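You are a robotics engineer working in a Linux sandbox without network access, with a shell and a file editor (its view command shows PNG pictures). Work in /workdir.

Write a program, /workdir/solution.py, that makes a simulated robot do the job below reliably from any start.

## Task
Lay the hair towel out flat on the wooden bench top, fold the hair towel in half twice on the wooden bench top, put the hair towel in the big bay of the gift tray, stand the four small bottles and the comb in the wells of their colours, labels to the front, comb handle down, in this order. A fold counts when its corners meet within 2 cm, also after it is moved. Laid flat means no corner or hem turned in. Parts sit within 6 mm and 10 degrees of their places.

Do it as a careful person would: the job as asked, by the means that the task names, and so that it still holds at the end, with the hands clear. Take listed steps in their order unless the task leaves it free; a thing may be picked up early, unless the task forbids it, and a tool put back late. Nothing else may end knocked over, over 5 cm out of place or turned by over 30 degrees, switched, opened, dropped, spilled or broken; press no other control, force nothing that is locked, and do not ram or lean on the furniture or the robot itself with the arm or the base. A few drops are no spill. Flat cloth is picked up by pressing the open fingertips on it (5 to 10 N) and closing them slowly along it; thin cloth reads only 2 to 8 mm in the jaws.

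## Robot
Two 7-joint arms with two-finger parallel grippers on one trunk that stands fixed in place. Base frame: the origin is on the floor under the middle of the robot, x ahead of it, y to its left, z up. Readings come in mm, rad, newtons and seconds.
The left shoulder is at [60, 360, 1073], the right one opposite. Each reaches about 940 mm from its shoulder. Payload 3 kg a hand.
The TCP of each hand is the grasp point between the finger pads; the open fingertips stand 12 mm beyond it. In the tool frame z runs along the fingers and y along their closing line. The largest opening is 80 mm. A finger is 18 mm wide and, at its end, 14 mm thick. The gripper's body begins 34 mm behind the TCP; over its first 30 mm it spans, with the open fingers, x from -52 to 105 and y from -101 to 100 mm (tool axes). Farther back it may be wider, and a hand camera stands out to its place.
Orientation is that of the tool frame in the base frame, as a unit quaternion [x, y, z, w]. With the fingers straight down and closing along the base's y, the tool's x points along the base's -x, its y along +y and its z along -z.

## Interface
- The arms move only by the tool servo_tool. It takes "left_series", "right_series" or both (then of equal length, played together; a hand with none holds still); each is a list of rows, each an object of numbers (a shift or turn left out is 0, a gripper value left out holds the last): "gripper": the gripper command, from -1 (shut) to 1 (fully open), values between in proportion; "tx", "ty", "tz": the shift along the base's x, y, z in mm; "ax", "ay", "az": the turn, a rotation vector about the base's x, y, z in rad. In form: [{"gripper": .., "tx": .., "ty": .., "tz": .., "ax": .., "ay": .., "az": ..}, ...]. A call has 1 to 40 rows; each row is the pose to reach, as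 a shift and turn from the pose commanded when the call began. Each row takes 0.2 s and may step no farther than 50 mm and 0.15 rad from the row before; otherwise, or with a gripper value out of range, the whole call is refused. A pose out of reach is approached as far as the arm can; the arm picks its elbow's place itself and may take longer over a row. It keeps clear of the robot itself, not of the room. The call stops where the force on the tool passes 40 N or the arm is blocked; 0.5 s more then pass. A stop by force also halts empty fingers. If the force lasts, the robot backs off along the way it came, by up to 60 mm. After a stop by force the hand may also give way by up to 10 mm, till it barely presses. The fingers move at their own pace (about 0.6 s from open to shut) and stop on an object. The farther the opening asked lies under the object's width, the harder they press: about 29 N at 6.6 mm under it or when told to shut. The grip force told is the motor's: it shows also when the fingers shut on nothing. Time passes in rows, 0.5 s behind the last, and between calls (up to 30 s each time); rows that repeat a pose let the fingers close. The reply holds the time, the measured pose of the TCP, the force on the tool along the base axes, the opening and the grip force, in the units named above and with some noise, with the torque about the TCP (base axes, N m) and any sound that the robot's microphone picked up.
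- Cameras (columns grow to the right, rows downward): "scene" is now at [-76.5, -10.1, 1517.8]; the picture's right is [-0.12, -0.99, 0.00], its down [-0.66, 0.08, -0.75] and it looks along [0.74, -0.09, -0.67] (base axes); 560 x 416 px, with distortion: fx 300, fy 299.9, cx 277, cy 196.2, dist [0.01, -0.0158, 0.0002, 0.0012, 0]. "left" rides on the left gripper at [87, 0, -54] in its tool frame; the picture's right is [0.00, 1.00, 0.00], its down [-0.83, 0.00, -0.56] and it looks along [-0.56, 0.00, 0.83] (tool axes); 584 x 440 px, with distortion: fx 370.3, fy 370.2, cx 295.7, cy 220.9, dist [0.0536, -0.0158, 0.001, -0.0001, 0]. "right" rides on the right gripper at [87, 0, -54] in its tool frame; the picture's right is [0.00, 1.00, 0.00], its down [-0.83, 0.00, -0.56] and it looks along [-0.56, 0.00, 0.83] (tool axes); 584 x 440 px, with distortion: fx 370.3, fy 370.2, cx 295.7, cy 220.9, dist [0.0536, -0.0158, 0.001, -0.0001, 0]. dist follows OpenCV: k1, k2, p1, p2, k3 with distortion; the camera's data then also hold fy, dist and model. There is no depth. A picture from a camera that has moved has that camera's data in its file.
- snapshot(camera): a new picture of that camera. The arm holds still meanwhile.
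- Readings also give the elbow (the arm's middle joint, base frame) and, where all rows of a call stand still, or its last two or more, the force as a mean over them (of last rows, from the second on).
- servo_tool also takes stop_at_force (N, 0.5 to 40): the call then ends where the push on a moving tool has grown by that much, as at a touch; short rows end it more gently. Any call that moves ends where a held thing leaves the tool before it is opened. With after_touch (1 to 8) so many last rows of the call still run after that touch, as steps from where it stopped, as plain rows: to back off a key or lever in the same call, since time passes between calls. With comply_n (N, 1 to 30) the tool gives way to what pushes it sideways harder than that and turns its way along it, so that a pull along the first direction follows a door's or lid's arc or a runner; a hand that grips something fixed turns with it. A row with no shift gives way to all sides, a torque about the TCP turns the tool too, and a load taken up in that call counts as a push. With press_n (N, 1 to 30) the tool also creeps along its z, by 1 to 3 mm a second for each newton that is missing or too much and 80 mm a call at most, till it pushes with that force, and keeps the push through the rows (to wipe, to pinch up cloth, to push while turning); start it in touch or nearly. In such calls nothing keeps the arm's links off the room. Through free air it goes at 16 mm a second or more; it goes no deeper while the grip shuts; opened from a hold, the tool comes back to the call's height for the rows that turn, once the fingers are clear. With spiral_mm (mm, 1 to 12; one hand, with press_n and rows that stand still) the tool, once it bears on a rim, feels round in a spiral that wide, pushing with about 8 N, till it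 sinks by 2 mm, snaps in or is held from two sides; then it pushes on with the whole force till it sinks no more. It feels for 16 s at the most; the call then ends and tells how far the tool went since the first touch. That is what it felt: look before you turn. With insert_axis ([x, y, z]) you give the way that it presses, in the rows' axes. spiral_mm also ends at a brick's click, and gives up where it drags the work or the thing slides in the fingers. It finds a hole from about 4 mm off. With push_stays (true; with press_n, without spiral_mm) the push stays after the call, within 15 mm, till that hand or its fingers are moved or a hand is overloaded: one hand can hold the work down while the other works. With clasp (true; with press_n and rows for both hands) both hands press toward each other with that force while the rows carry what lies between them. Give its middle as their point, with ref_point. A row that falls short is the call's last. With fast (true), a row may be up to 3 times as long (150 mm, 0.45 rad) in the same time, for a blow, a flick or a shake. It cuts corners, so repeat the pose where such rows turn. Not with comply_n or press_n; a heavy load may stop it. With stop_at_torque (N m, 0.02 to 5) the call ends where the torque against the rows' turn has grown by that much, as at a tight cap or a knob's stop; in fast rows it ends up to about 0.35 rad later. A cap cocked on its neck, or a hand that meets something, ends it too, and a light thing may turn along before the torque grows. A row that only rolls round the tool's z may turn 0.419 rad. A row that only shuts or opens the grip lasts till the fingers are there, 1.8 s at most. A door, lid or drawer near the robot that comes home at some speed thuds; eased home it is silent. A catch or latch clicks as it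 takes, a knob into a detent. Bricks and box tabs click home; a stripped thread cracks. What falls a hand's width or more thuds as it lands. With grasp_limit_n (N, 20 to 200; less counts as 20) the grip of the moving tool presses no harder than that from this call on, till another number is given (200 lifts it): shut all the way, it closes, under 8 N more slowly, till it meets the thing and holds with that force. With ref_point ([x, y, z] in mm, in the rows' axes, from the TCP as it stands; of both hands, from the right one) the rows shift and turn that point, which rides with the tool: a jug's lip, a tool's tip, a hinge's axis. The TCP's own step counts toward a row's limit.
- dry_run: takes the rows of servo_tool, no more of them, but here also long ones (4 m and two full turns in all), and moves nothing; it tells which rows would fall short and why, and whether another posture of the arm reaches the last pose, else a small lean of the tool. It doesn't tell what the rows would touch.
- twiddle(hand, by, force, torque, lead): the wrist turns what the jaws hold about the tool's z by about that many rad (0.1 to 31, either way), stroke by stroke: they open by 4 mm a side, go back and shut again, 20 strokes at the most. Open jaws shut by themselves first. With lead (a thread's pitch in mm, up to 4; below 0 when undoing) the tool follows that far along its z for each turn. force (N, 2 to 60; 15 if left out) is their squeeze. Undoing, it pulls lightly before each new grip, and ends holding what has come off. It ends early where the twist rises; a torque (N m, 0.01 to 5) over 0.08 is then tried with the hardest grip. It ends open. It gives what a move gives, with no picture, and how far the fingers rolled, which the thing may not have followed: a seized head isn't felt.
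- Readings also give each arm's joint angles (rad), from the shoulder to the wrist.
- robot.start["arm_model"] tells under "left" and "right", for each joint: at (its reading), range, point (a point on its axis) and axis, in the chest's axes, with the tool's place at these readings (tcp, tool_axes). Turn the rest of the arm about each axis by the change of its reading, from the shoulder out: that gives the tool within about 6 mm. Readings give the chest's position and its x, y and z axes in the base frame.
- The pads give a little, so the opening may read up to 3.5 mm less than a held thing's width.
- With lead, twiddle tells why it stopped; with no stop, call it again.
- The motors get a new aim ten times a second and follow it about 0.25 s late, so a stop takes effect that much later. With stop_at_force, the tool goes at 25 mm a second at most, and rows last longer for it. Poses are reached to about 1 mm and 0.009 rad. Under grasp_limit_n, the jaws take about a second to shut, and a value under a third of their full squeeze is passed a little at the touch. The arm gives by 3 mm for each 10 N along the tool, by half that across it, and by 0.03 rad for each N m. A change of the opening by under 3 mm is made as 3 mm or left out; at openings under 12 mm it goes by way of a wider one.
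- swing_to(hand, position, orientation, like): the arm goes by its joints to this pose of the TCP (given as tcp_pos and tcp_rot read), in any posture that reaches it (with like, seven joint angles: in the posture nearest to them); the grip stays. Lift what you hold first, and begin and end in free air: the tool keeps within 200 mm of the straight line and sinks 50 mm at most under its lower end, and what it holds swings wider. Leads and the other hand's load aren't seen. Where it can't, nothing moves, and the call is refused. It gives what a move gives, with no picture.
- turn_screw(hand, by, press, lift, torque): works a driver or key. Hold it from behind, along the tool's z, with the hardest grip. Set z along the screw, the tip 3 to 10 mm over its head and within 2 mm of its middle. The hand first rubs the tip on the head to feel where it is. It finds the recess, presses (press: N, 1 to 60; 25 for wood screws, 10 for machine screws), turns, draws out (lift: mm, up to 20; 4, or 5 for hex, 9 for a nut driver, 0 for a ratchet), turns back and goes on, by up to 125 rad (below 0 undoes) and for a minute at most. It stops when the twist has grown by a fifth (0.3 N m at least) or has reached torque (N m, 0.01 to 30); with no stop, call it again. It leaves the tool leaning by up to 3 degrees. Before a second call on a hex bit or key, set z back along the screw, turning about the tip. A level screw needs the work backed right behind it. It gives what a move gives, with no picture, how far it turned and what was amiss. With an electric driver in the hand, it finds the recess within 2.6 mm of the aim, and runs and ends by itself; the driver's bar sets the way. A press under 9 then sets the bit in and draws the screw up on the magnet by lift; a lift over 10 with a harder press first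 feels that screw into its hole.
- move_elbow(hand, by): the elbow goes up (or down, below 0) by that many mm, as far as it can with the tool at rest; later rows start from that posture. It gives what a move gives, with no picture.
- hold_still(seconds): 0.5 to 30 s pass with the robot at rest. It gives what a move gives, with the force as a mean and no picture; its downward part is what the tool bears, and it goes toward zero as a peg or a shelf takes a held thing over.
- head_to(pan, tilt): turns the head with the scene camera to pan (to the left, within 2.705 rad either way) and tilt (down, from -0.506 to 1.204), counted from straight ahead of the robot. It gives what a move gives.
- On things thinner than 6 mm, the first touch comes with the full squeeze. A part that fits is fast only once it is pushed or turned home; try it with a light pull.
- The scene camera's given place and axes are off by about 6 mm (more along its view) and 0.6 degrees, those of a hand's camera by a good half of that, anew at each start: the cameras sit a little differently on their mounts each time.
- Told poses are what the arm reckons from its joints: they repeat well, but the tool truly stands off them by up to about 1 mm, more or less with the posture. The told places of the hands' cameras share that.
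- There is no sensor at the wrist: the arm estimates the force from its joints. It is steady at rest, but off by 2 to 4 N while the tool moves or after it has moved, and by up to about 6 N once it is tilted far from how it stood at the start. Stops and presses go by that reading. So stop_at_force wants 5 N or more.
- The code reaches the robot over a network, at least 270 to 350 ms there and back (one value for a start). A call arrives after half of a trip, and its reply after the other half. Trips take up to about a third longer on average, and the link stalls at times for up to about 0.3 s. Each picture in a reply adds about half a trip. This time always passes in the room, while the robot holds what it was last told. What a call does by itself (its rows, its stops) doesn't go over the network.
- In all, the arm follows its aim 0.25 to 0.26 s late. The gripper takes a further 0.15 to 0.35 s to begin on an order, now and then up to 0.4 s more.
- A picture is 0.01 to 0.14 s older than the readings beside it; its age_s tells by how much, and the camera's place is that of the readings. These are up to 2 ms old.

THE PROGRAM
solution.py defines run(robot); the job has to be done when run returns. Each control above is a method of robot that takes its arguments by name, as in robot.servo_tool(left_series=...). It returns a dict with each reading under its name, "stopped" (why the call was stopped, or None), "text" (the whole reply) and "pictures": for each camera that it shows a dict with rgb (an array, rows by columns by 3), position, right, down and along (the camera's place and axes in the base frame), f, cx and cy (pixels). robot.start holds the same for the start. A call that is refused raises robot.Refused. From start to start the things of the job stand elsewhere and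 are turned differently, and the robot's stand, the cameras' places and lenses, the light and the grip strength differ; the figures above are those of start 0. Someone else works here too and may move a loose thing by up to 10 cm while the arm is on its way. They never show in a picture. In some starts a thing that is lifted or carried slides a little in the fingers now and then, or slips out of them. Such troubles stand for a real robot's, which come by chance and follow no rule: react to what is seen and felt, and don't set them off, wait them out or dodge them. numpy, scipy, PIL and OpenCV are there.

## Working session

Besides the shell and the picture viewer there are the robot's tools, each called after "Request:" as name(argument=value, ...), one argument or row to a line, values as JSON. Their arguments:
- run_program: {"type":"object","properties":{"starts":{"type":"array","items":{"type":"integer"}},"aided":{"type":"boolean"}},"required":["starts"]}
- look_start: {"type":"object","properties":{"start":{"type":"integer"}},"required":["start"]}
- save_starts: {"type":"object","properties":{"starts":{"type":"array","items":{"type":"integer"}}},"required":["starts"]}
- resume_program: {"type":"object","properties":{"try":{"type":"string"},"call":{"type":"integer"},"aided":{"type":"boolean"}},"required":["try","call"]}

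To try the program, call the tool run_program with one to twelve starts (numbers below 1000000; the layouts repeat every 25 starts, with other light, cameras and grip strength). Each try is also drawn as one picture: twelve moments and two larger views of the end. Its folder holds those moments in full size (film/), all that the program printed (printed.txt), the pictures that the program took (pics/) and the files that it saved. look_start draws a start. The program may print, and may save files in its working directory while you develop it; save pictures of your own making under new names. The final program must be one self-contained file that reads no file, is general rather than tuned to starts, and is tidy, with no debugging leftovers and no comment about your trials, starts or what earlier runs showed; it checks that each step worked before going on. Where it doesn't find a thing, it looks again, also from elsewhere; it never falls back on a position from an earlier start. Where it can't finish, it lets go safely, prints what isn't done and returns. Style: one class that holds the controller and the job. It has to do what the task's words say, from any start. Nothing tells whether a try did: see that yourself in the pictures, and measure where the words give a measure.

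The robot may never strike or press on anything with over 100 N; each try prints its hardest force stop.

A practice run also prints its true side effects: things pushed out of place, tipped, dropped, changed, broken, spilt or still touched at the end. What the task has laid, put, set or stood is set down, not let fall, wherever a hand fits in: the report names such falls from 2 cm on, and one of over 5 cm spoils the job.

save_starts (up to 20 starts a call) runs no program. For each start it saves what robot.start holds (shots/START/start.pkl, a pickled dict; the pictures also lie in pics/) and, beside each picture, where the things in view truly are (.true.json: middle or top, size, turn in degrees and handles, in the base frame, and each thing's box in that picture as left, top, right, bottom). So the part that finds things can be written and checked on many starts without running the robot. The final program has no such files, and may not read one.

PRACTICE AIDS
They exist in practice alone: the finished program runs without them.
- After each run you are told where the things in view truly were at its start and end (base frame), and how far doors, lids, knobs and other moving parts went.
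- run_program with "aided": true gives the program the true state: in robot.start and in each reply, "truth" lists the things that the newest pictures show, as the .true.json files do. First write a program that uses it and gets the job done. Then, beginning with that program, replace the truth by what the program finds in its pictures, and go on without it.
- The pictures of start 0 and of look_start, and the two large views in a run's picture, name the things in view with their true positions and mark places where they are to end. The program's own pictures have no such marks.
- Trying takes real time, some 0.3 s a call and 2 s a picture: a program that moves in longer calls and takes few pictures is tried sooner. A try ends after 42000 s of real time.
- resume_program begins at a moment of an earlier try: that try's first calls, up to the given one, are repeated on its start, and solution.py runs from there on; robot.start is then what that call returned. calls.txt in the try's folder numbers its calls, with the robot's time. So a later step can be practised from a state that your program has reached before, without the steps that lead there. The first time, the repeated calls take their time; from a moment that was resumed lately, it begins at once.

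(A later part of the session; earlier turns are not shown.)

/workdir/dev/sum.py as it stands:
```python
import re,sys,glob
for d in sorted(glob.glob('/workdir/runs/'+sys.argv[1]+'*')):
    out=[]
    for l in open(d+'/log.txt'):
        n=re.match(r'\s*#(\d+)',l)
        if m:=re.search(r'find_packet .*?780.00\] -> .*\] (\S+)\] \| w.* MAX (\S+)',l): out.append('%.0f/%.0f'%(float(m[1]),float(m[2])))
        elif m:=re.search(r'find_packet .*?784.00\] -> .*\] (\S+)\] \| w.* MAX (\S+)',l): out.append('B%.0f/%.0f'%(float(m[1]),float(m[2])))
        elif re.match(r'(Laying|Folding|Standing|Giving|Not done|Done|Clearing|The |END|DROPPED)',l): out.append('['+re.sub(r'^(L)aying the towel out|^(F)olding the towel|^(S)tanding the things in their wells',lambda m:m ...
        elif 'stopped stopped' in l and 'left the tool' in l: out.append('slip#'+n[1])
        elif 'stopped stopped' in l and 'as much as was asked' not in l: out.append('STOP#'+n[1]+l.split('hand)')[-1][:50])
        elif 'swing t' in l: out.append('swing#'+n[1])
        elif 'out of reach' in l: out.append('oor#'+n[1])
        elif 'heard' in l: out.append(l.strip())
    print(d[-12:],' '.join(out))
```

Request:
run_program(
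  starts=[625,626,627,628,629,630,631,632,633,634,635,636],
  aided=true,
)

```text
start 625: the program ran to its end; ended at 1272 s after 621 calls; force stops 0; side effects: none; picture: runs/051_start625/film.png
truly, at the start (base frame, mm): hair towel middle [697.0, -17.0, 808.0], its own corners [[811.0, -5.0, 783.0], [679.0, -41.0, 783.0], [643.0, 95.0, 783.0], [702.0, -101.0, 783.0]], 21% lying open; wooden bench top top [770.0, -250.0, 780.0], turned -90.0 degrees; big bay of the gift tray top [667.0, -340.0, 784.0], turned -90.0 degrees; mini shampoo middle [574.0, -681.0, 833.0], turned 14.0 degrees; mini conditioner middle [628.0, -595.0, 841.0], turned -105.0 degrees; hair oil middle [719.0, -581.0, 821.0], turned 129.0 degrees; hair serum middle [568.0, -615.0, 833.0], turned -90.0 degrees; comb middle [568.0, -559.0, 855.0], turned -90.0 degrees
truly, at the end (base frame, mm): hair towel middle [697.0, -17.0, 808.0], its own corners [[811.0, -5.0, 783.0], [679.0, -41.0, 783.0], [643.0, 95.0, 783.0], [702.0, -101.0, 783.0]], 21% lying open; wooden bench top top [770.0, -250.0, 780.0], turned -90.0 degrees; big bay of the gift tray top [668.0, -339.0, 784.0], turned -90.0 degrees; mini shampoo middle [833.0, -263.0, 837.0], turned -89.0 degrees; mini conditioner middle [834.0, -311.0, 837.0], turned -90.0 degrees; hair oil middle [833.0, -356.0, 825.0], turned -179.0 degrees; hair serum middle [834.0, -390.0, 829.0], turned 177.0 degrees; comb middle [676.0, -520.0, 789.0], turned 103.0 degrees; kit board middle [600.0, -555.0, 795.0], turned -90.0 degrees
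truly, parts that move: flip lid turns from 0 (shut) to 165 (open) degrees: 0 at the start, 0 to 0 on the way, 0 at the end; flip lid turns from 0 (shut) to 165 (open) degrees: 0 at the start, 0 to 0 on the way, 0 at the end; flip lid turns from 0 (shut) to 165 (open) degrees: 0 at the start, 0 to 0 on the way, 0 at the end

start 626: the program ran to its end; ended at 498 s after 229 calls; force stops 0; side effects: none; picture: runs/051_start626/film.png
truly, at the start (base frame, mm): hair towel middle [718.0, 123.0, 809.0], its own corners [[807.0, 200.0, 783.0], [705.0, 99.0, 784.0], [594.0, 165.0, 783.0], [751.0, 54.0, 784.0]], 20% lying open; wooden bench top top [770.0, -150.0, 780.0], turned -90.0 degrees; big bay of the gift tray top [667.0, -240.0, 784.0], turned -90.0 degrees; mini shampoo middle [754.0, -408.0, 833.0], turned 34.0 degrees; mini conditioner middle [628.0, -495.0, 841.0], turned -105.0 degrees; hair oil middle [564.0, -625.0, 821.0], turned 27.0 degrees; hair serum middle [568.0, -515.0, 833.0], turned -90.0 degrees; comb middle [568.0, -459.0, 855.0], turned -90.0 degrees
truly, at the end (base frame, mm): hair towel middle [718.0, 123.0, 809.0], its own corners [[807.0, 200.0, 783.0], [705.0, 99.0, 784.0], [594.0, 165.0, 783.0], [751.0, 54.0, 784.0]], 20% lying open; wooden bench top top [770.0, -150.0, 780.0], turned -90.0 degrees; big bay of the gift tray top [669.0, -240.0, 784.0], turned -90.0 degrees; mini shampoo middle [835.0, -164.0, 837.0], turned -88.0 degrees; mini conditioner middle [835.0, -212.0, 837.0], turned -90.0 degrees; hair oil middle [835.0, -257.0, 825.0], turned 1.0 degrees; hair serum middle [835.0, -292.0, 829.0], turned -173.0 degrees; comb middle [838.0, -326.0, 852.0], turned 0.0 degrees; kit board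 middle [600.0, -455.0, 795.0], turned -90.0 degrees
truly, parts that move: flip lid turns from 0 (shut) to 165 (open) degrees: 0 at the start, 0 to 0 on the way, 0 at the end; flip lid turns from 0 (shut) to 165 (open) degrees: 0 at the start, 0 to 0 on the way, 0 at the end; flip lid turns from 0 (shut) to 165 (open) degrees: 0 at the start, 0 to 0 on the way, 0 at the end; flip lid turns from 0 (shut) to 165 (open) degrees: 0 at the start, 0 to 0 on the way, 0 at the end; flip lid turns from 0 (shut) to 165 (open) degrees: 0 at the start, 0 to 0 on the way, 0 at the end

start 627: the program ran to its end; ended at 334 s after 160 calls; force stops 0; side effects: none; picture: runs/051_start627/film.png
truly, at the start (base frame, mm): hair towel middle [710.0, 88.0, 809.0], its own corners [[823.0, 117.0, 783.0], [687.0, 71.0, 784.0], [616.0, 183.0, 784.0], [710.0, 5.0, 783.0]], 20% lying open; wooden bench top top [770.0, -150.0, 780.0], turned -90.0 degrees; big bay of the gift tray top [667.0, -240.0, 784.0], turned -90.0 degrees; mini shampoo middle [697.0, -482.0, 833.0], turned 106.0 degrees; mini conditioner middle [628.0, -495.0, 841.0], turned -105.0 degrees; hair oil middle [697.0, -386.0, 821.0], turned -82.0 degrees; hair serum middle [568.0, -515.0, 833.0], turned -90.0 degrees; comb middle [568.0, -459.0, 855.0], turned -90.0 degrees; kit board middle [600.0, -455.0, 795.0], turned -90.0 degrees; gift tray middle [705.0, -240.0, 798.0], turned -90.0 degrees
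truly, at the end (base frame, mm): hair towel middle [710.0, 88.0, 809.0], its own corners [[823.0, 117.0, 783.0], [687.0, 71.0, 784.0], [616.0, 183.0, 784.0], [710.0, 5.0, 783.0]], 20% lying open; wooden bench top top [770.0, -150.0, 780.0], turned -90.0 degrees; big bay of the gift tray top [667.0, -240.0, 784.0], turned -90.0 degrees; mini shampoo middle [834.0, -164.0, 837.0], turned -91.0 degrees; mini conditioner middle [833.0, -212.0, 837.0], turned -91.0 degrees; hair oil middle [833.0, -257.0, 825.0], turned -1.0 degrees; hair serum middle [833.0, -291.0, 829.0], turned -180.0 degrees; comb middle [836.0, -327.0, 852.0], turned 0.0 degrees; kit board middle [600.0, -455.0, 795.0], turned -90.0 degrees
truly, parts that move: flip lid turns from 0 (shut) to 165 (open) degrees: 0 at the start, 0 to 0 on the way, 0 at the end; flip lid turns from 0 (shut) to 165 (open) degrees: 0 at the start, 0 to 0 on the way, 0 at the end; flip lid turns from 0 (shut) to 165 (open) degrees: 0 at the start, 0 to 0 on the way, 0 at the end; flip lid turns from 0 (shut) to 165 (open) degrees: 0 at the start, 0 to 0 on the way, 0 at the end; flip lid turns from 0 (shut) to 165 (open) degrees: 0 at the start, 0 to 0 on the way, 0 at the end

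start 628: the program ran to its end; ended at 365 s after 172 calls; force stops 0; side effects: none; picture: runs/051_start628/film.png
truly, at the start (base frame, mm): hair towel middle [704.0, 199.0, 810.0], its own corners [[799.0, 265.0, 783.0], [688.0, 172.0, 784.0], [593.0, 249.0, 783.0], [826.0, 199.0, 788.0]], 19% lying open; wooden bench top top [770.0, -50.0, 780.0], turned -90.0 degrees; big bay of the gift tray top [667.0, -140.0, 784.0], turned -90.0 degrees; mini shampoo middle [725.0, -377.0, 833.0], turned 123.0 degrees; mini conditioner middle [628.0, -395.0, 841.0], turned -105.0 degrees; hair oil middle [562.0, -492.0, 821.0], turned -17.0 degrees; hair serum middle [568.0, -415.0, 833.0], turned -90.0 degrees; comb middle [568.0, -359.0, 855.0], turned -90.0 degrees; kit board middle [600.0, -355.0, 795.0], turned -90.0 degrees; gift tray middle [705.0, -140.0, 798.0], turned -90.0 degrees
truly, at the end (base frame, mm): hair towel middle [704.0, 199.0, 810.0], its own corners [[799.0, 265.0, 783.0], [688.0, 172.0, 784.0], [593.0, 249.0, 783.0], [826.0, 199.0, 788.0]], 19% lying open; wooden bench top top [770.0, -50.0, 780.0], turned -90.0 degrees; big bay of the gift tray top [669.0, -140.0, 784.0], turned -90.0 degrees; mini shampoo middle [836.0, -65.0, 837.0], turned -92.0 degrees; mini conditioner middle [835.0, -113.0, 837.0], turned -90.0 degrees; hair oil middle [834.0, -158.0, 825.0], turned 0.0 degrees; hair serum middle [834.0, -192.0, 829.0], turned -179.0 degrees; comb middle [832.0, -226.0, 852.0], turned 179.0 degrees; kit board middle [600.0, -355.0, 795.0], turned -90.0 degrees
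truly, parts that move: flip lid turns from 0 (shut) to 165 (open) degrees: 0 at the start, 0 to 0 on the way, 0 at the end; flip lid turns from 0 (shut) to 165 (open) degrees: 0 at the start, 0 to 0 on the way, 0 at the end; flip lid turns from 0 (shut) to 165 (open) degrees: 0 at the start, 0 to 0 on the way, 0 at the end; flip lid turns from 0 (shut) to 165 (open) degrees: 0 at the start, 0 to 0 on the way, 0 at the end; flip lid turns from 0 (shut) to 165 (open) degrees: 0 at the start, 0 to 0 on the way, 0 at the end

start 629: the program ran to its end; ended at 342 s after 164 calls; force stops 0; side effects: none; picture: runs/051_start629/film.png
truly, at the start (base frame, mm): hair towel middle [684.0, 84.0, 808.0], its own corners [[792.0, 114.0, 783.0], [657.0, 66.0, 785.0], [587.0, 182.0, 784.0], [809.0, 26.0, 797.0]], 20% lying open; wooden bench top top [770.0, -150.0, 780.0], turned -90.0 degrees; big bay of the gift tray top [667.0, -240.0, 784.0], turned -90.0 degrees; mini shampoo middle [574.0, -399.0, 841.0], turned -165.0 degrees; mini conditioner middle [624.0, -489.0, 841.0], turned -103.0 degrees; hair oil middle [758.0, -491.0, 821.0], turned 128.0 degrees; hair serum middle [564.0, -511.0, 833.0], turned -88.0 degrees; comb middle [563.0, -454.0, 855.0], turned -88.0 degrees; kit board middle [595.0, -450.0, 795.0], turned -88.0 degrees; gift tray middle [705.0, -240.0, 798.0], turned -90.0 degrees
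truly, at the end (base frame, mm): hair towel middle [684.0, 84.0, 808.0], its own corners [[792.0, 114.0, 783.0], [657.0, 66.0, 785.0], [587.0, 182.0, 784.0], [809.0, 26.0, 797.0]], 20% lying open; wooden bench top top [770.0, -150.0, 780.0], turned -90.0 degrees; big bay of the gift tray top [667.0, -240.0, 784.0], turned -90.0 degrees; mini shampoo middle [832.0, -163.0, 837.0], turned -90.0 degrees; mini conditioner middle [833.0, -212.0, 837.0], turned -91.0 degrees; hair oil middle [834.0, -256.0, 825.0], turned -2.0 degrees; hair serum middle [833.0, -291.0, 829.0], turned -180.0 degrees; comb middle [836.0, -326.0, 851.0], turned 0.0 degrees; kit board middle [595.0, -450.0, 795.0], turned -88.0 degrees
truly, parts that move: flip lid turns from 0 (shut) to 165 (open) degrees: 0 at the start, 0 to 0 on the way, 0 at the end; flip lid turns from 0 (shut) to 165 (open) degrees: 0 at the start, 0 to 0 on the way, 0 at the end; flip lid turns from 0 (shut) to 165 (open) degrees: 0 at the start, 0 to 0 on the way, 0 at the end; flip lid turns from 0 (shut) to 165 (open) degrees: 0 at the start, 0 to 0 on the way, 0 at the end; flip lid turns from 0 (shut) to 165 (open) degrees: 0 at the start, 0 to 0 on the way, 0 at the end

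start 630: the program ran to its end; ended at 328 s after 164 calls; force stops 0; side effects: none; picture: runs/051_start630/film.png
truly, at the start (base frame, mm): hair towel middle [743.0, 124.0, 808.0], its own corners [[822.0, 197.0, 783.0], [724.0, 89.0, 783.0], [623.0, 180.0, 783.0], [870.0, 157.0, 785.0]], 20% lying open; wooden bench top top [770.0, -150.0, 780.0], turned -90.0 degrees; big bay of the gift tray top [667.0, -240.0, 784.0], turned -90.0 degrees; mini shampoo middle [661.0, -626.0, 833.0], turned -119.0 degrees; mini conditioner middle [628.0, -495.0, 841.0], turned -105.0 degrees; hair oil middle [742.0, -487.0, 821.0], turned 82.0 degrees; hair serum middle [568.0, -515.0, 833.0], turned -90.0 degrees; comb middle [568.0, -459.0, 855.0], turned -90.0 degrees; kit board middle [600.0, -455.0, 795.0], turned -90.0 degrees
truly, at the end (base frame, mm): hair towel middle [743.0, 124.0, 808.0], its own corners [[822.0, 197.0, 783.0], [724.0, 89.0, 783.0], [623.0, 180.0, 783.0], [870.0, 157.0, 785.0]], 20% lying open; wooden bench top top [770.0, -150.0, 780.0], turned -90.0 degrees; big bay of the gift tray top [667.0, -239.0, 784.0], turned -90.0 degrees; mini shampoo middle [834.0, -163.0, 837.0], turned -89.0 degrees; mini conditioner middle [833.0, -212.0, 837.0], turned -91.0 degrees; hair oil middle [833.0, -257.0, 825.0], turned -1.0 degrees; hair serum middle [833.0, -291.0, 829.0], turned -179.0 degrees; comb middle [837.0, -325.0, 852.0], turned 0.0 degrees; kit board middle [599.0, -455.0, 795.0], turned -90.0 degrees
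truly, parts that move: flip lid turns from 0 (shut) to 165 (open) degrees: 0 at the start, 0 to 0 on the way, 0 at the end; flip lid turns from 0 (shut) to 165 (open) degrees: 0 at the start, 0 to 0 on the way, 0 at the end; flip lid turns from 0 (shut) to 165 (open) degrees: 0 at the start, 0 to 0 on the way, 0 at the end; flip lid turns from 0 (shut) to 165 (open) degrees: 0 at the start, 0 to 0 on the way, 0 at the end; flip lid turns from 0 (shut) to 165 (open) degrees: 0 at the start, 0 to 0 on the way, 0 at the end

start 631: the program ran to its end; ended at 353 s after 168 calls; force stops 0; side effects: none; picture: runs/051_start631/film.png
truly, at the start (base frame, mm): hair towel middle [662.0, 119.0, 810.0], its own corners [[776.0, 137.0, 783.0], [636.0, 98.0, 783.0], [599.0, 229.0, 783.0], [671.0, 43.0, 785.0]], 20% lying open; wooden bench top top [770.0, -150.0, 780.0], turned -90.0 degrees; big bay of the gift tray top [667.0, -240.0, 784.0], turned -90.0 degrees; mini shampoo middle [692.0, -577.0, 833.0], turned 156.0 degrees; mini conditioner middle [628.0, -495.0, 841.0], turned -105.0 degrees; hair oil middle [637.0, -614.0, 821.0], turned 7.0 degrees; hair serum middle [568.0, -515.0, 833.0], turned -90.0 degrees; comb middle [568.0, -459.0, 855.0], turned -90.0 degrees; kit board middle [600.0, -455.0, 795.0], turned -90.0 degrees; gift tray middle [705.0, -240.0, 798.0], turned -90.0 degrees
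truly, at the end (base frame, mm): hair towel middle [662.0, 119.0, 810.0], its own corners [[776.0, 137.0, 783.0], [636.0, 98.0, 783.0], [599.0, 229.0, 783.0], [671.0, 43.0, 785.0]], 20% lying open; wooden bench top top [770.0, -150.0, 780.0], turned -90.0 degrees; big bay of the gift tray top [668.0, -239.0, 784.0], turned -90.0 degrees; mini shampoo middle [834.0, -163.0, 837.0], turned -89.0 degrees; mini conditioner middle [834.0, -210.0, 837.0], turned -89.0 degrees; hair oil middle [835.0, -255.0, 825.0], turned 179.0 degrees; hair serum middle [834.0, -289.0, 829.0], turned -180.0 degrees; comb middle [838.0, -324.0, 851.0], turned 0.0 degrees; kit board middle [599.0, -455.0, 795.0], turned -90.0 degrees
truly, parts that move: flip lid turns from 0 (shut) to 165 (open) degrees: 0 at the start, 0 to 0 on the way, 0 at the end; flip lid turns from 0 (shut) to 165 (open) degrees: 0 at the start, 0 to 0 on the way, 0 at the end; flip lid turns from 0 (shut) to 165 (open) degrees: 0 at the start, 0 to 0 on the way, 0 at the end; flip lid turns from 0 (shut) to 165 (open) degrees: 0 at the start, 0 to 0 on the way, 0 at the end; flip lid turns from 0 (shut) to 165 (open) degrees: 0 at the start, 0 to 0 on the way, 0 at the end

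start 632: the program ran to its end; ended at 341 s after 167 calls; force stops 0; side effects: none; picture: runs/051_start632/film.png
truly, at the start (base frame, mm): hair towel middle [720.0, 80.0, 810.0], its own corners [[822.0, 130.0, 783.0], [700.0, 52.0, 783.0], [613.0, 145.0, 783.0], [844.0, 68.0, 787.0]], 19% lying open; wooden bench top top [770.0, -150.0, 780.0], turned -90.0 degrees; big bay of the gift tray top [667.0, -240.0, 784.0], turned -90.0 degrees; mini shampoo middle [641.0, -613.0, 798.0], turned 2.0 degrees; mini conditioner middle [624.0, -493.0, 841.0], turned -105.0 degrees; hair oil middle [734.0, -442.0, 821.0], turned -175.0 degrees; hair serum middle [564.0, -512.0, 833.0], turned -90.0 degrees; comb middle [564.0, -456.0, 855.0], turned -90.0 degrees; kit board middle [596.0, -452.0, 795.0], turned -90.0 degrees; gift tray middle [705.0, -240.0, 798.0], turned -90.0 degrees
truly, at the end (base frame, mm): hair towel middle [720.0, 80.0, 810.0], its own corners [[822.0, 130.0, 783.0], [700.0, 52.0, 783.0], [613.0, 145.0, 783.0], [844.0, 68.0, 787.0]], 19% lying open; wooden bench top top [770.0, -150.0, 780.0], turned -90.0 degrees; big bay of the gift tray top [667.0, -240.0, 784.0], turned -90.0 degrees; mini shampoo middle [833.0, -165.0, 837.0], turned -91.0 degrees; mini conditioner middle [833.0, -213.0, 837.0], turned -92.0 degrees; hair oil middle [833.0, -257.0, 825.0], turned -180.0 degrees; hair serum middle [833.0, -292.0, 829.0], turned 177.0 degrees; comb middle [837.0, -326.0, 852.0], turned 0.0 degrees; kit board middle [596.0, -452.0, 795.0], turned -90.0 degrees
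truly, parts that move: top drawer unit drawer slides from 0 (shut) to 455 (open) mm: 0 at the start, 0 to 0 on the way, 0 at the end; flip lid turns from 0 (shut) to 165 (open) degrees: 0 at the start, 0 to 0 on the way, 0 at the end; flip lid turns from 0 (shut) to 165 (open) degrees: 0 at the start, 0 to 0 on the way, 0 at the end; flip lid turns from 0 (shut) to 165 (open) degrees: 0 at the start, 0 to 0 on the way, 0 at the end; flip lid turns from 0 (shut) to 165 (open) degrees: 0 at the start, 0 to 0 on the way, 0 at the end; flip lid turns from 0 (shut) to 165 (open) degrees: 0 at the start, 0 to 0 on the way, 0 at the end

start 633: the program ran to its end; ended at 510 s after 246 calls; force stops 0; side effects: none; picture: runs/051_start633/film.png
truly, at the start (base frame, mm): hair towel middle [724.0, 82.0, 808.0], its own corners [[823.0, 142.0, 783.0], [706.0, 57.0, 783.0], [607.0, 134.0, 783.0], [854.0, 64.0, 792.0]], 20% lying open; wooden bench top top [770.0, -150.0, 780.0], turned -90.0 degrees; big bay of the gift tray top [667.0, -240.0, 784.0], turned -90.0 degrees; mini shampoo middle [715.0, -447.0, 833.0], turned 54.0 degrees; mini conditioner middle [628.0, -495.0, 841.0], turned -105.0 degrees; hair oil middle [589.0, -618.0, 821.0], turned 5.0 degrees; hair serum middle [568.0, -515.0, 833.0], turned -90.0 degrees; comb middle [568.0, -459.0, 855.0], turned -90.0 degrees
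truly, at the end (base frame, mm): hair towel middle [724.0, 82.0, 808.0], its own corners [[823.0, 142.0, 783.0], [706.0, 57.0, 783.0], [607.0, 134.0, 783.0], [854.0, 64.0, 792.0]], 20% lying open; wooden bench top top [770.0, -150.0, 780.0], turned -90.0 degrees; big bay of the gift tray top [667.0, -240.0, 784.0], turned -90.0 degrees; mini shampoo middle [833.0, -164.0, 837.0], turned -88.0 degrees; mini conditioner middle [834.0, -213.0, 837.0], turned -90.0 degrees; hair oil middle [833.0, -258.0, 825.0], turned 0.0 degrees; hair serum middle [833.0, -292.0, 829.0], turned -178.0 degrees; comb middle [837.0, -326.0, 852.0], turned 0.0 degrees; kit board middle [600.0, -455.0, 795.0], turned -90.0 degrees
truly, parts that move: flip lid turns from 0 (shut) to 165 (open) degrees: 0 at the start, 0 to 0 on the way, 0 at the end; flip lid turns from 0 (shut) to 165 (open) degrees: 0 at the start, 0 to 0 on the way, 0 at the end; flip lid turns from 0 (shut) to 165 (open) degrees: -0 at the start, -0 to -0 on the way, -0 at the end; flip lid turns from 0 (shut) to 165 (open) degrees: -0 at the start, -0 to -0 on the way, 0 at the end; flip lid turns from 0 (shut) to 165 (open) degrees: 0 at the start, 0 to 0 on the way, 0 at the end; flip lid turns from 0 (shut) to 165 (open) degrees: 0 at the start, 0 to 0 on the way, 0 at the end

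start 634: the program ran to its end; ended at 336 s after 164 calls; force stops 0; side effects: none; picture: runs/051_start634/film.png
truly, at the start (base frame, mm): hair towel middle [693.0, 22.0, 809.0], its own corners [[798.0, 66.0, 783.0], [670.0, -3.0, 783.0], [585.0, 88.0, 784.0], [820.0, 14.0, 786.0]], 19% lying open; wooden bench top top [770.0, -200.0, 780.0], turned -90.0 degrees; big bay of the gift tray top [667.0, -290.0, 784.0], turned -90.0 degrees; mini shampoo middle [757.0, -608.0, 833.0], turned -112.0 degrees; mini conditioner middle [628.0, -545.0, 841.0], turned -105.0 degrees; hair oil middle [697.0, -524.0, 821.0], turned 74.0 degrees; hair serum middle [568.0, -565.0, 833.0], turned -90.0 degrees; comb middle [568.0, -509.0, 855.0], turned -90.0 degrees; kit board middle [600.0, -505.0, 795.0], turned -90.0 degrees; gift tray middle [705.0, -290.0, 798.0], turned -90.0 degrees
truly, at the end (base frame, mm): hair towel middle [693.0, 22.0, 809.0], its own corners [[798.0, 66.0, 783.0], [670.0, -3.0, 783.0], [585.0, 88.0, 784.0], [820.0, 14.0, 786.0]], 19% lying open; wooden bench top top [770.0, -200.0, 780.0], turned -90.0 degrees; big bay of the gift tray top [667.0, -289.0, 784.0], turned -90.0 degrees; mini shampoo middle [833.0, -213.0, 837.0], turned -91.0 degrees; mini conditioner middle [834.0, -262.0, 837.0], turned -90.0 degrees; hair oil middle [833.0, -306.0, 825.0], turned -180.0 degrees; hair serum middle [833.0, -341.0, 829.0], turned 178.0 degrees; comb middle [836.0, -376.0, 852.0], turned 0.0 degrees; kit board middle [600.0, -505.0, 795.0], turned -90.0 degrees
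truly, parts that move: flip lid turns from 0 (shut) to 165 (open) degrees: 0 at the start, 0 to 0 on the way, 0 at the end; flip lid turns from 0 (shut) to 165 (open) degrees: 0 at the start, 0 to 0 on the way, 0 at the end; flip lid turns from 0 (shut) to 165 (open) degrees: 0 at the start, 0 to 0 on the way, 0 at the end; flip lid turns from 0 (shut) to 165 (open) degrees: 0 at the start, 0 to 0 on the way, 0 at the end; flip lid turns from 0 (shut) to 165 (open) degrees: 0 at the start, 0 to 0 on the way, 0 at the end

start 635: the program ran to its end; ended at 392 s after 187 calls; force stops 0; side effects: none; picture: runs/051_start635/film.png
truly, at the start (base frame, mm): hair towel middle [636.0, 122.0, 810.0], its own corners [[750.0, 140.0, 783.0], [610.0, 101.0, 783.0], [573.0, 233.0, 783.0], [645.0, 46.0, 785.0]], 21% lying open; wooden bench top top [770.0, -150.0, 780.0], turned -90.0 degrees; big bay of the gift tray top [667.0, -240.0, 784.0], turned -90.0 degrees; mini shampoo middle [642.0, -385.0, 841.0], turned -7.0 degrees; mini conditioner middle [628.0, -495.0, 841.0], turned -105.0 degrees; hair oil middle [744.0, -498.0, 821.0], turned -136.0 degrees; hair serum middle [568.0, -515.0, 833.0], turned -90.0 degrees; comb middle [568.0, -459.0, 855.0], turned -90.0 degrees; kit board middle [600.0, -455.0, 795.0], turned -90.0 degrees; gift tray middle [705.0, -240.0, 798.0], turned -90.0 degrees
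truly, at the end (base frame, mm): hair towel middle [636.0, 122.0, 810.0], its own corners [[750.0, 140.0, 783.0], [610.0, 101.0, 783.0], [573.0, 233.0, 783.0], [645.0, 46.0, 785.0]], 21% lying open; wooden bench top top [770.0, -150.0, 780.0], turned -90.0 degrees; big bay of the gift tray top [679.0, -213.0, 784.0], turned -96.0 degrees; mini shampoo middle [852.0, -154.0, 837.0], turned -94.0 degrees; mini conditioner middle [847.0, -202.0, 837.0], turned -96.0 degrees; hair oil middle [843.0, -247.0, 825.0], turned -5.0 degrees; hair serum middle [839.0, -281.0, 829.0], turned 173.0 degrees; comb middle [839.0, -316.0, 851.0], turned -6.0 degrees; kit board middle [660.0, -461.0, 795.0], turned -51.0 degrees
truly, parts that move: flip lid turns from 0 (shut) to 165 (open) degrees: 0 at the start, 0 to 0 on the way, 0 at the end; flip lid turns from 0 (shut) to 165 (open) degrees: 0 at the start, 0 to 0 on the way, 0 at the end; flip lid turns from 0 (shut) to 165 (open) degrees: 0 at the start, 0 to 0 on the way, 0 at the end; flip lid turns from 0 (shut) to 165 (open) degrees: 0 at the start, 0 to 0 on the way, 0 at the end; flip lid turns from 0 (shut) to 165 (open) degrees: 0 at the start, 0 to 0 on the way, 0 at the end

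start 636: the program ran to its end; ended at 358 s after 170 calls; force stops 0; side effects: none; picture: runs/051_start636/film.png
truly, at the start (base frame, mm): hair towel middle [707.0, 35.0, 810.0], its own corners [[792.0, 109.0, 783.0], [692.0, 6.0, 785.0], [581.0, 74.0, 783.0], [835.0, 66.0, 797.0]], 19% lying open; wooden bench top top [770.0, -250.0, 780.0], turned -90.0 degrees; big bay of the gift tray top [667.0, -340.0, 784.0], turned -90.0 degrees; mini shampoo middle [538.0, -685.0, 833.0], turned 69.0 degrees; mini conditioner middle [628.0, -595.0, 841.0], turned -105.0 degrees; hair oil middle [749.0, -615.0, 821.0], turned 132.0 degrees; hair serum middle [568.0, -615.0, 833.0], turned -90.0 degrees; comb middle [568.0, -559.0, 855.0], turned -90.0 degrees
truly, at the end (base frame, mm): hair towel middle [707.0, 35.0, 810.0], its own corners [[792.0, 109.0, 783.0], [692.0, 6.0, 785.0], [581.0, 74.0, 783.0], [835.0, 66.0, 797.0]], 19% lying open; wooden bench top top [770.0, -250.0, 780.0], turned -90.0 degrees; big bay of the gift tray top [668.0, -340.0, 784.0], turned -90.0 degrees; mini shampoo middle [835.0, -264.0, 837.0], turned -92.0 degrees; mini conditioner middle [833.0, -312.0, 837.0], turned -92.0 degrees; hair oil middle [834.0, -357.0, 825.0], turned 0.0 degrees; hair serum middle [833.0, -392.0, 829.0], turned 179.0 degrees; comb middle [837.0, -426.0, 852.0], turned 0.0 degrees; kit board middle [600.0, -555.0, 795.0], turned -90.0 degrees
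truly, parts that move: flip lid turns from 0 (shut) to 165 (open) degrees: 0 at the start, 0 to 0 on the way, 0 at the end; flip lid turns from 0 (shut) to 165 (open) degrees: 0 at the start, 0 to 0 on the way, 0 at the end; flip lid turns from 0 (shut) to 165 (open) degrees: 0 at the start, 0 to 0 on the way, 0 at the end; flip lid turns from 0 (shut) to 165 (open) degrees: 0 at the start, 0 to 0 on the way, 0 at the end
```

```bash
cd /workdir; python3 dev/sum.py 051 | cut -c1-900; grep -h "front" runs/051_*/log.txt | tr '\n' ' '
```

```text
051_start625 swing#17 slip#130 [S: stopped in row 7 (right hand): the held thing left the tool; the co] [S: the fingers missed the comb.] [S: the fingers missed the comb.] [S: the fingers missed the comb.] [S: the fingers missed the comb.] [S: the fingers missed the comb.] [S: the fingers missed the comb.] [S: the fingers missed the comb.] [S: the fingers missed the comb.] [S: the fingers missed the comb.] [S: the fingers missed the comb.] [S: the fingers missed the comb.] [S: the fingers missed the comb.] [S: the fingers missed the comb.] [S: the fingers missed the comb.] [S: the fingers missed the comb.] [S: the fingers missed the comb.] [S: the fingers missed the comb.] [S: the fingers missed the comb.] [S: the fingers missed the comb.] [S: the fingers missed the comb.] [S: the fingers missed the comb.] [Not done]
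051_start626 swing#17 [S: the shampoo has slid in the fingers.] slip#141 [S: stopped in row 6 (right hand): the held thing left the tool; the co] [Done.]
051_start627 [Done.]
051_start628 [Done.]
051_start629 [Done.]
051_start630 [Done.]
051_start631 [Done.]
051_start632 [Done.]
051_start633 swing#17 slip#102 [S: stopped in row 6 (right hand): the held thing left the tool; the co] swing#107 swing#177 [Done.]
051_start634 [Done.]
051_start635 slip#131 [S: stopped in row 9 (right hand): the held thing left the tool; the co] [Done.]
051_start636 swing#17 swing#101 [Done.]
  front 515.84 0.96   front 516.28 0.96   front 514.85 0.94   front 517.34 0.96   front 514.40 0.95   front 515.59 0.95   front 515.47 0.94   front 515.09 0.92   front 515.44 0.97   front 514.79 0.94   front 515.76 0.97   front 515.15 0.92 
```

```bash
cd /workdir; grep -v "twist" runs/051_start635/log.txt | cut -c1-210 | head -70
```

```text
  traysupport 0.62
#13 t31 measure_tray [] -> None | w 80.0 80.0 | 
  front 515.76 0.97
  search serum [568.6, -515.1, 788.6] [0.0, 0.0, 1.0] 0.00 0.50
  search hair oil [745.1, -497.7, 779.6] [0.0, 0.0, 1.0] 0.00 0.53
  search shampoo [642.7, -385.3, 787.5] [0.0, 0.0, 1.0] -96.68 0.53
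  search conditioner [628.5, -495.6, 787.9] [0.0, 0.0, 1.0] 165.62 0.67
  search comb [568.5, -454.7, 788.0] [0.0, 0.0, 1.0] -179.59 0.57
  inspect hair oil [744.7, -498.4, 780.0] [0.0, 0.0, 57.3] 44.02 0.47 11.33 44.02 | T [744.0, -498.0] z780.0 y-136.0 t0
PLAN hair oil 1.56 28 [0.0, 0.0, 55.0] [[744.7, -498.4, 835.0] 29.02 [0.0, 0.0] None] [[833.8, -257.7, 839.0] 164.88 [0.0, 0.0] None]
  hover hair oil [0.3, 0.3, 0.0] 0.44 1.00 | T [744.0, -498.0] z780.0 y-136.0 t0
  shut 27.20 28 23.00 [0.2, -0.6, -0.2]
  held hair oil [1.5, 1.8, 0.0] [-0.1, -0.7, -0.0] 0.27 slid [-0.2, -0.1, -4.6] [0.5, -0.6, -0.0] 0.19 [808.0, -445.5, 799.5] 27.20 | T [808.0, -445.0] z800.0 y-97.0 t1
  held hair oil [-2.3, 0.5, 0.0] [0.7, 0.5, -0.0] 0.23 slid [0.4, -0.3, -4.6] [0.2, 0.5, -0.0] 0.19 [832.9, -257.9, 820.0] 27.20 | T [833.0, -258.0] z820.0 y0.0 t1
  tray [832.6, -256.8, 784.0] 0.71
  down [0.3, -0.2, -0.3] [0.60 0.40 1.90]
#38 t89 transfer  -> None | w 80.0 40.4 | 
  inspect hair oil [837.0, -258.2, 784.0] [-1.8, -0.3, 57.3] -179.96 0.46 20.06 0.16 | T [835.0, -258.0] z784.0 y0.0 t0
  inspect shampoo [643.1, -385.4, 787.3] [0.0, 0.0, 57.3] -97.79 0.57 0.00 0.00 | T [642.0, -385.0] z788.0 y-7.0 t0
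PLAN shampoo 14.00 37.00 [0.0, 0.0, 78.0] [[643.1, -385.4, 865.3] -97.79 [1.0, 7.4] None] [[834.0, -164.7, 862.0] 179.88 [7.5, -0.0] None]
  hover shampoo [-1.4, -0.4, 0.0] 0.63 1.00 | T [642.0, -385.0] z788.0 y-7.0 t0
  shut 36.80 37.00 23.40 [-0.1, 0.4, 0.9]
  held shampoo [0.5, -2.5, -0.0] [0.3, 0.8, 0.1] 0.81 slid [1.6, -2.1, -6.6] [-0.6, 0.9, -0.1] 0.49 [716.4, -333.1, 831.7] 36.80 | T [706.0, -335.0] z830.0 y64.0 t9
  held shampoo [-1.8, 1.1, 0.0] [-0.1, -0.8, -0.0] 0.57 slid [1.0, 1.3, -6.9] [-1.2, -0.8, -0.0] 0.49 [833.6, -165.2, 820.0] 36.80 | T [833.0, -164.0] z822.0 y-89.0 t0
  tray [833.9, -164.7, 784.0] 0.62
  down [-0.3, -0.0, -0.7] [0.70 -1.70 0.60]
#63 t149 transfer  -> None | w 80.0 50.0 | 
  inspect shampoo [836.4, -164.4, 783.3] [-0.7, -0.4, 57.3] -177.79 0.60 0.00 0.00 | T [835.0, -164.0] z784.0 y-89.0 t0
  inspect conditioner [628.6, -495.5, 787.4] [0.0, 0.0, 57.3] 165.68 0.73 0.00 0.00 | T [628.0, -495.0] z788.0 y-105.0 t0
PLAN conditioner 17.07 23.00 [0.0, 0.0, 86.0] [[628.6, -495.5, 873.4] 75.68 [7.4, 29.1] None] [[833.9, -213.7, 870.0] 89.88 [0.1, 30.0] None]
  hover conditioner [-0.1, 0.5, 0.0] 0.74 0.98 | T [628.0, -495.0] z788.0 y-105.0 t0
  shut 22.80 23.00 23.00 [0.2, -0.7, -0.4]
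  held conditioner [0.1, 1.7, -0.0] [0.7, 0.8, -0.0] 0.57 slid [-0.3, 0.3, -6.0] [0.3, -0.9, -0.0] 0.56 [692.2, -443.0, 832.7] 22.80 | T [692.0, -442.0] z833.0 y-102.0 t0
  held conditioner [-0.5, -1.8, 0.0] [0.2, 0.5, -0.0] 0.51 slid [0.0, 0.9, -6.0] [-0.2, -1.4, -0.0] 0.32 [833.2, -214.4, 819.7] 22.80 | T [833.0, -214.0] z820.0 y-91.0 t1
  tray [834.8, -213.4, 784.0] 0.45
  down [-0.3, -0.1, -0.3] [1.70 -1.90 2.40]
#87 t200 transfer  -> None | w 80.0 35.6 | 
  inspect conditioner [836.2, -211.9, 783.6] [-0.7, -0.3, 57.3] -179.74 0.72 0.00 0.00 | T [835.0, -212.0] z784.0 y-91.0 t0
  inspect serum [568.3, -515.6, 788.0] [0.0, 0.0, 57.3] -88.99 0.61 19.66 -88.99 | T [568.0, -515.0] z788.0 y-90.0 t0
PLAN serum 9.36 18 [0.0, 0.0, 85.0] [[568.3, -515.6, 873.0] 31.01 [12.9, 7.7] None] [[833.7, -292.5, 869.0] -60.12 [7.5, -13.0] None]
  hover serum [0.7, 0.2, 0.0] 0.47 1.00 | T [568.0, -515.0] z788.0 y-90.0 t0
  shut 18.00 18 24.50 [-0.2, -0.3, 0.1]
  held serum [2.1, 0.0, -0.1] [-1.0, -0.2, 0.0] 0.47 slid [-0.8, -0.5, -3.8] [-1.4, -0.3, 0.1] 0.25 [641.3, -514.5, 840.6] 18.00 | T [643.0, -514.0] z840.0 y-108.0 t3
  held serum [0.5, -2.5, 0.0] [-0.5, 0.8, -0.0] 0.39 slid [-1.5, 0.8, -4.2] [-0.1, 0.4, -0.0] 0.22 [833.0, -292.0, 820.2] 18.00 | T [833.0, -292.0] z820.0 y179.0 t0
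  tray [834.7, -292.6, 784.0] 0.51
  down [-0.3, -0.3, 0.6] [-0.90 0.50 3.20]
#111 t248 transfer  -> None | w 80.0 30.8 | 
  inspect serum [835.8, -290.8, 784.0] [-1.0, -0.2, 57.3] 179.94 0.61 19.36 0.06 | T [834.0, -291.0] z784.0 y179.0 t0
  inspect comb [568.4, -455.8, 788.0] [-0.2, -0.0, 57.3] -178.12 0.69 0.00 0.00 | T [568.0, -459.0] z788.0 y-90.0 t0
PLAN comb 2.72 6.00 [0.0, -5.0, 112.0] [[567.9, -450.9, 900.0] -88.12 [0.2, 0.0] None] [[828.6, -326.7, 896.0] -0.12 [0.0, 0.0] None]
  hover comb [-0.2, 0.4, -0.0] 0.49 1.00 | T [568.0, -459.0] z788.0 y-90.0 t0
  shut 6.00 6.00 30.20 [0.6, 0.0, 0.4]
  held comb [0.3, -0.2, 0.0] [-0.7, -0.4, -0.0] 0.03 slid [0.1, 0.2, -19.9] [-0.8, 0.1, -0.0] 0.05 [645.0, -420.1, 828.0] 4.80 | T [644.0, -432.0] z797.0 y-63.0 t6
   #131 stopped stopped in row 9 (right hand): the held thing left the tool; the commanded pose is now the measured one
#132 t285 transfer  -> !! stopped in row 9 (right hand): the held thing left the tool; | w 80.0 0.0 | 
Standing the things in their wells: stopped in row 9 (right hand): the held thing left the tool; the commanded pose is now the measured one.
  traysupport 0.55
#142 t306 measure_tray [] -> None | w 80.0 80.0 | 
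  not kept comb [-2.2, -1.3, -0.0] 0.00
  search comb [631.6, -479.2, 788.0] [0.0, 0.0, 1.0] -135.09 0.64
  inspect comb [631.2, -477.0, 788.0] [0.5, -1.1, 57.3] -140.26 0.58 0.00 0.00 | T [634.0, -480.0] z788.0 y-51.0 t1
PLAN comb 3.64 6.00 [0.0, -5.0, 112.0] [[628.9, -475.3, 900.1] 129.75 [-0.5, 1.1] None] [[831.2, -315.2, 896.0] 174.11 [0.0, 0.0] None]
  hover comb [-0.7, 1.9, 0.0] 0.56 1.00 | T [634.0, -480.0] z788.0 y-51.0 t1
  shut 6.00 6.00 30.30 [-0.4, -0.4, 0.4]
  held comb [-1.0, 0.1, 0.0] [0.8, -0.4, -0.0] 0.60 slid [0.1, -0.8, -3.9] [0.7, -0.3, -0.0] 0.59 [693.0, -428.1, 826.6] 6.00 | T [696.0, -431.0] z826.0 y-37.0 t0
  held comb [2.4, -0.4, -0.0] [-0.2, 0.2, -0.0] 0.24 slid [3.7, -0.5, -4.3] [-0.6, 0.2, -0.0] 0.21 [836.4, -315.0, 820.5] 6.00 | T [840.0, -315.0] z820.0 y-6.0 t1
  tray [835.1, -315.5, 784.0] 0.53
  down [2.1, -0.8, -0.1] [-0.30 -0.20 4.80]
#161 t347 transfer  -> None | w 80.0 19.2 | 
  inspect comb [835.6, -316.3, 784.0] [0.2, -0.1, 57.3] -95.95 0.47 0.00 0.00 | T [839.0, -316.0] z784.0 y-6.0 t0
```

```bash
cd /workdir; grep -v "twist\|traysupport\|measure_tray" runs/051_start625/log.txt | cut -c1-230 | sed -n '36,85p'; grep -h "PLAN comb" runs/051_start625/log.txt | cut -c1-130 | tail -18; grep "shut" runs/051_start625/log.txt | tail -22 | tr '\n' ' '
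```

```text
#88 t199 transfer  -> None | w 80.1 35.6 | 
  inspect conditioner [835.7, -312.5, 783.6] [-0.8, -0.4, 57.3] -179.69 0.70 0.00 0.00 | T [834.0, -313.0] z784.0 y-91.0 t0
  inspect serum [568.4, -614.6, 788.0] [0.0, 0.0, 57.3] -88.93 0.54 17.19 -88.93 | T [568.0, -615.0] z788.0 y-90.0 t0
PLAN serum 9.32 18 [0.0, 0.0, 85.0] [[568.4, -614.6, 873.0] 31.07 [12.8, 7.7] None] [[834.0, -391.6, 869.0] -60.00 [7.5, -13.0] None]
  hover serum [1.1, 0.3, 0.0] 0.49 1.00 | T [568.0, -615.0] z788.0 y-90.0 t0
  shut 17.80 18 25.90 [0.1, 0.5, 0.3]
  held serum [2.9, 1.1, -0.1] [-1.2, -0.8, 0.0] 0.42 slid [-0.5, -0.2, -4.3] [-1.2, -0.3, 0.0] 0.19 [641.5, -614.4, 839.7] 17.80 | T [643.0, -614.0] z839.0 y-108.0 t3
  held serum [1.9, -2.1, -0.0] [-1.0, 0.6, -0.0] 0.37 slid [0.6, 0.2, -4.7] [-1.1, 0.9, -0.0] 0.20 [833.6, -391.2, 819.8] 17.80 | T [834.0, -391.0] z820.0 y179.0 t1
  tray [834.0, -392.4, 784.0] 0.36
  down [0.9, -0.1, -0.0] [-1.60 0.90 2.50]
#112 t247 transfer  -> None | w 80.1 30.8 | 
  inspect serum [836.1, -389.8, 784.0] [-1.2, -0.1, 57.3] 176.53 0.58 16.59 -3.47 | T [834.0, -390.0] z784.0 y177.0 t0
  inspect comb [568.6, -555.3, 788.0] [-0.2, 0.0, 57.3] -177.95 0.67 0.00 0.00 | T [568.0, -559.0] z788.0 y-90.0 t0
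PLAN comb 2.09 6.00 [0.0, -5.0, 112.0] [[568.1, -550.2, 900.0] -87.95 [0.2, -0.0] None] [[829.0, -425.8, 896.0] -0.00 [0.0, 0.0] None]
  hover comb [-0.6, 0.7, -0.0] 0.34 1.00 | T [568.0, -559.0] z788.0 y-90.0 t0
  shut 5.90 6.00 26.30 [0.4, -0.4, -0.6]
   #130 stopped stopped in row 7 (right hand): the held thing left the tool; the commanded pose is now the measured one
#131 t282 transfer  -> !! stopped in row 7 (right hand): the held thing left the tool; | w 80.1 0.0 | 
Standing the things in their wells: stopped in row 7 (right hand): the held thing left the tool; the commanded pose is now the measured one.
  not kept comb [-0.2, 2.3, -0.0] 0.00
  search comb [609.0, -539.0, 798.3] [1.0, 0.2, -0.1] -97.67 0.66
  inspect comb [611.4, -538.8, 799.0] [55.4, 13.5, -5.2] -96.28 0.59 0.00 0.00 | T [676.0, -520.0] z780.0 y103.0 t95
  inspect comb [611.6, -538.9, 798.7] [55.4, 13.6, -5.2] -96.49 0.61 0.00 0.00 | T [676.0, -520.0] z780.0 y103.0 t95
PLAN comb 219.67 24.60 [-16.4, -0.7, 110.5] [[719.2, -509.3, 804.8] 14.38 [-1.7, -14.6] None] [[608.7, -90.3, 799.4] 150.00 [0.0, 0.0] None]
  hover comb [1.2, 0.2, -0.1] 0.46 0.80 | T [676.0, -520.0] z780.0 y103.0 t95
  shut 0.00 24.60 19.10 [-0.7, -0.2, 0.7]
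#158 t338 transfer  -> !! the fingers missed the comb | w 80.1 38.1 | 
Standing the things in their wells: the fingers missed the comb.
  inspect comb [611.3, -539.0, 799.6] [55.4, 13.5, -5.2] -96.46 0.60 0.00 0.00 | T [676.0, -520.0] z780.0 y103.0 t95
PLAN comb 217.95 24.60 [-16.5, -0.8, 110.4] [[718.8, -509.4, 805.6] 14.37 [-1.7, -14.8] None] [[608.8, -90.3, 799.5] 150.00 [0.0, 0.0] None]
  hover comb [1.5, 0.3, -0.1] 0.46 0.80 | T [676.0, -520.0] z780.0 y103.0 t95
  shut 0.00 24.60 20.10 [-0.1, 0.1, 0.2]
#181 t384 transfer  -> !! the fingers missed the comb | w 80.1 38.1 | 
Standing the things in their wells: the fingers missed the comb.
  inspect comb [611.6, -538.6, 798.7] [55.4, 13.6, -5.2] -95.77 0.61 0.00 0.00 | T [676.0, -520.0] z780.0 y103.0 t95
PLAN comb 221.48 24.60 [-16.6, -0.9, 110.4] [[719.1, -509.0, 805.0] 14.39 [-1.5, -15.1] None] [[609.0, -89.9, 799.6] 150.00 [0.0, 0.0] None]
  hover comb [1.5, 0.1, -0.1] 0.43 0.80 | T [676.0, -520.0] z780.0 y103.0 t95
  shut 0.00 24.60 20.40 [-0.2, 0.2, 0.3]
#204 t431 transfer  -> !! the fingers missed the comb | w 80.1 38.1 | 
Standing the things in their wells: the fingers missed the comb.
  inspect comb [611.7, -538.8, 799.6] [55.4, 13.4, -5.3] -96.44 0.61 0.00 0.00 | T [676.0, -520.0] z780.0 y103.0 t95
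PLAN comb 220.44 24.60 [-16.5, -0.9, 110.4] [[719.2, -509.5, 805.5] 14.30 [-1.7, -15.2] None] [[609.4, -89.9, 799.5] 150.00 [0.0, 0.0] None]
  hover comb [1.7, 0.3, -0.1] 0.46 0.80 | T [676.0, -520.0] z780.0 y103.0 t95
  shut 0.00 24.60 19.80 [-0.1, 0.6, 0.2]
#227 t477 transfer  -> !! the fingers missed the comb | w 80.1 38.1 | 
Standing the things in their wells: the fingers missed the comb.
  inspect comb [611.7, -538.6, 799.0] [55.5, 13.4, -5.3] -96.84 0.62 0.00 0.00 | T [676.0, -520.0] z780.0 y103.0 t95
PLAN comb 220.09 24.60 [-16.4, -0.8, 110.4] [[719.3, -509.2, 804.9] 14.24 [-1.8, -14.8] None] [[609.0, -90.2, 799.4] 150.00 [0.0, 0.0] None]
  hover comb [1.6, 0.1, -0.1] 0.47 0.80 | T [676.0, -520.0] z780.0 y103.0 t95
  shut 0.00 24.60 20.10 [-0.1, -0.1, 0.1]
PLAN comb 220.44 24.60 [-16.5, -0.9, 110.4] [[719.2, -509.5, 805.5] 14.30 [-1.7, -15.2] None] [[609.4, -89.9, 799.5] 150.00 [0.0, 
PLAN comb 220.09 24.60 [-16.4, -0.8, 110.4] [[719.3, -509.2, 804.9] 14.24 [-1.8, -14.8] None] [[609.0, -90.2, 799.4] 150.00 [0.0, 
PLAN comb 221.16 24.60 [-16.6, -1.0, 110.4] [[719.1, -509.2, 805.4] 14.41 [-1.5, -15.3] None] [[608.8, -90.1, 799.6] 150.00 [0.0, 
PLAN comb 217.93 24.60 [-16.4, -0.7, 110.4] [[718.7, -509.3, 805.4] 14.36 [-1.8, -14.6] None] [[608.9, -90.3, 799.4] 150.00 [0.0, 
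PLAN comb 218.82 24.60 [-16.3, -0.7, 110.4] [[719.1, -509.4, 804.9] 14.31 [-1.9, -14.5] None] [[608.9, -90.5, 799.3] 150.00 [0.0, 
PLAN comb 220.16 24.60 [-16.5, -0.9, 110.4] [[719.0, -509.3, 805.2] 14.50 [-1.6, -15.0] None] [[608.6, -90.5, 799.5] 150.00 [0.0, 
PLAN comb 218.83 24.60 [-16.5, -0.8, 110.4] [[719.1, -509.5, 805.5] 14.15 [-1.7, -14.8] None] [[609.2, -90.0, 799.5] 150.00 [0.0, 
PLAN comb 216.97 24.60 [-16.4, -0.8, 110.4] [[719.1, -509.6, 806.0] 14.25 [-1.7, -14.8] None] [[609.4, -90.3, 799.4] 150.00 [0.0, 
PLAN comb 221.10 24.60 [-16.6, -0.9, 110.4] [[719.1, -509.5, 805.1] 14.35 [-1.6, -15.1] None] [[608.9, -90.4, 799.6] 150.00 [0.0, 
PLAN comb 218.87 24.60 [-16.4, -0.8, 110.5] [[719.1, -509.6, 805.3] 14.37 [-1.7, -14.7] None] [[608.7, -90.4, 799.4] 150.00 [0.0, 
PLAN comb 218.72 24.60 [-16.5, -0.9, 110.4] [[719.2, -509.4, 805.6] 14.36 [-1.7, -15.0] None] [[609.3, -90.2, 799.5] 150.00 [0.0, 
PLAN comb 219.88 24.60 [-16.5, -0.8, 110.4] [[719.0, -509.3, 805.2] 14.45 [-1.6, -15.0] None] [[608.6, -90.4, 799.5] 150.00 [0.0, 
PLAN comb 218.42 24.60 [-16.4, -0.7, 110.4] [[718.9, -509.5, 805.3] 14.35 [-1.8, -14.7] None] [[609.2, -90.3, 799.4] 150.00 [0.0, 
PLAN comb 219.26 24.60 [-16.6, -0.9, 110.5] [[718.9, -509.4, 805.8] 14.33 [-1.5, -15.1] None] [[608.7, -90.1, 799.6] 150.00 [0.0, 
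PLAN comb 221.22 24.60 [-16.7, -1.1, 110.4] [[719.0, -509.2, 805.7] 14.44 [-1.4, -15.6] None] [[608.7, -90.1, 799.7] 150.00 [0.0, 
PLAN comb 218.06 24.60 [-16.4, -0.7, 110.4] [[719.0, -509.2, 805.3] 14.36 [-1.8, -14.6] None] [[608.8, -90.3, 799.4] 150.00 [0.0, 
PLAN comb 218.63 24.60 [-16.4, -0.8, 110.5] [[719.1, -509.5, 805.3] 14.15 [-1.7, -14.7] None] [[609.5, -90.1, 799.4] 150.00 [0.0, 
PLAN comb 220.89 24.60 [-16.4, -0.7, 110.4] [[719.1, -509.3, 804.5] 14.33 [-1.8, -14.7] None] [[608.4, -90.3, 799.4] 150.00 [0.0, 
  shut 5.90 6.00 26.30 [0.4, -0.4, -0.6]   shut 0.00 24.60 19.10 [-0.7, -0.2, 0.7]   shut 0.00 24.60 20.10 [-0.1, 0.1, 0.2]   shut 0.00 24.60 20.40 [-0.2, 0.2, 0.3]   shut 0.00 24.60 19.80 [-0.1, 0.6, 0.2]   shut 0.00 24.60 20.10 [-0.1, -0.1, 0.1]   shut 0.00 24.60 20.40 [-0.2, 0.4, -0.3]   shut 0.00 24.60 20.40 [-0.5, 0.2, -0.0]   shut 0.00 24.60 20.50 [-0.0, 0.6, -0.1]   shut 0.00 24.60 20.60 [-0.4, -0.0, -0.4]   shut 0.00 24.60 20.00 [-0.7, -0.2, 0.1]   shut 0.00 24.60 20.40 [-0.2, 0.7, -0.0]   shut 0.00 24.60 20.50 [-0.8, 0.3, -0.3]   shut 0.00 24.60 20.50 [0.2, 0.3, 0.1]   shut 0.00 24.60 20.20 [-0.3, 0.2, 0.3]   shut 0.00 24.60 20.40 [-0.5, 0.5, 0.4]   shut 0.00 24.60 17.90 [-0.1, -0.1, 0.4]   shut 0.00 24.60 21.00 [-0.0, -0.1, 0.5]   shut 0.00 24.60 19.30 [0.1, -0.2, 0.5]   shut 0.00 24.60 20.10 [0.2, 0.4, 0.2]   shut 0.00 24.60 20.50 [-0.1, -0.5, 0.2]   shut 0.00 24.60 20.70 [-0.2, -0.1, -0.1] 
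```

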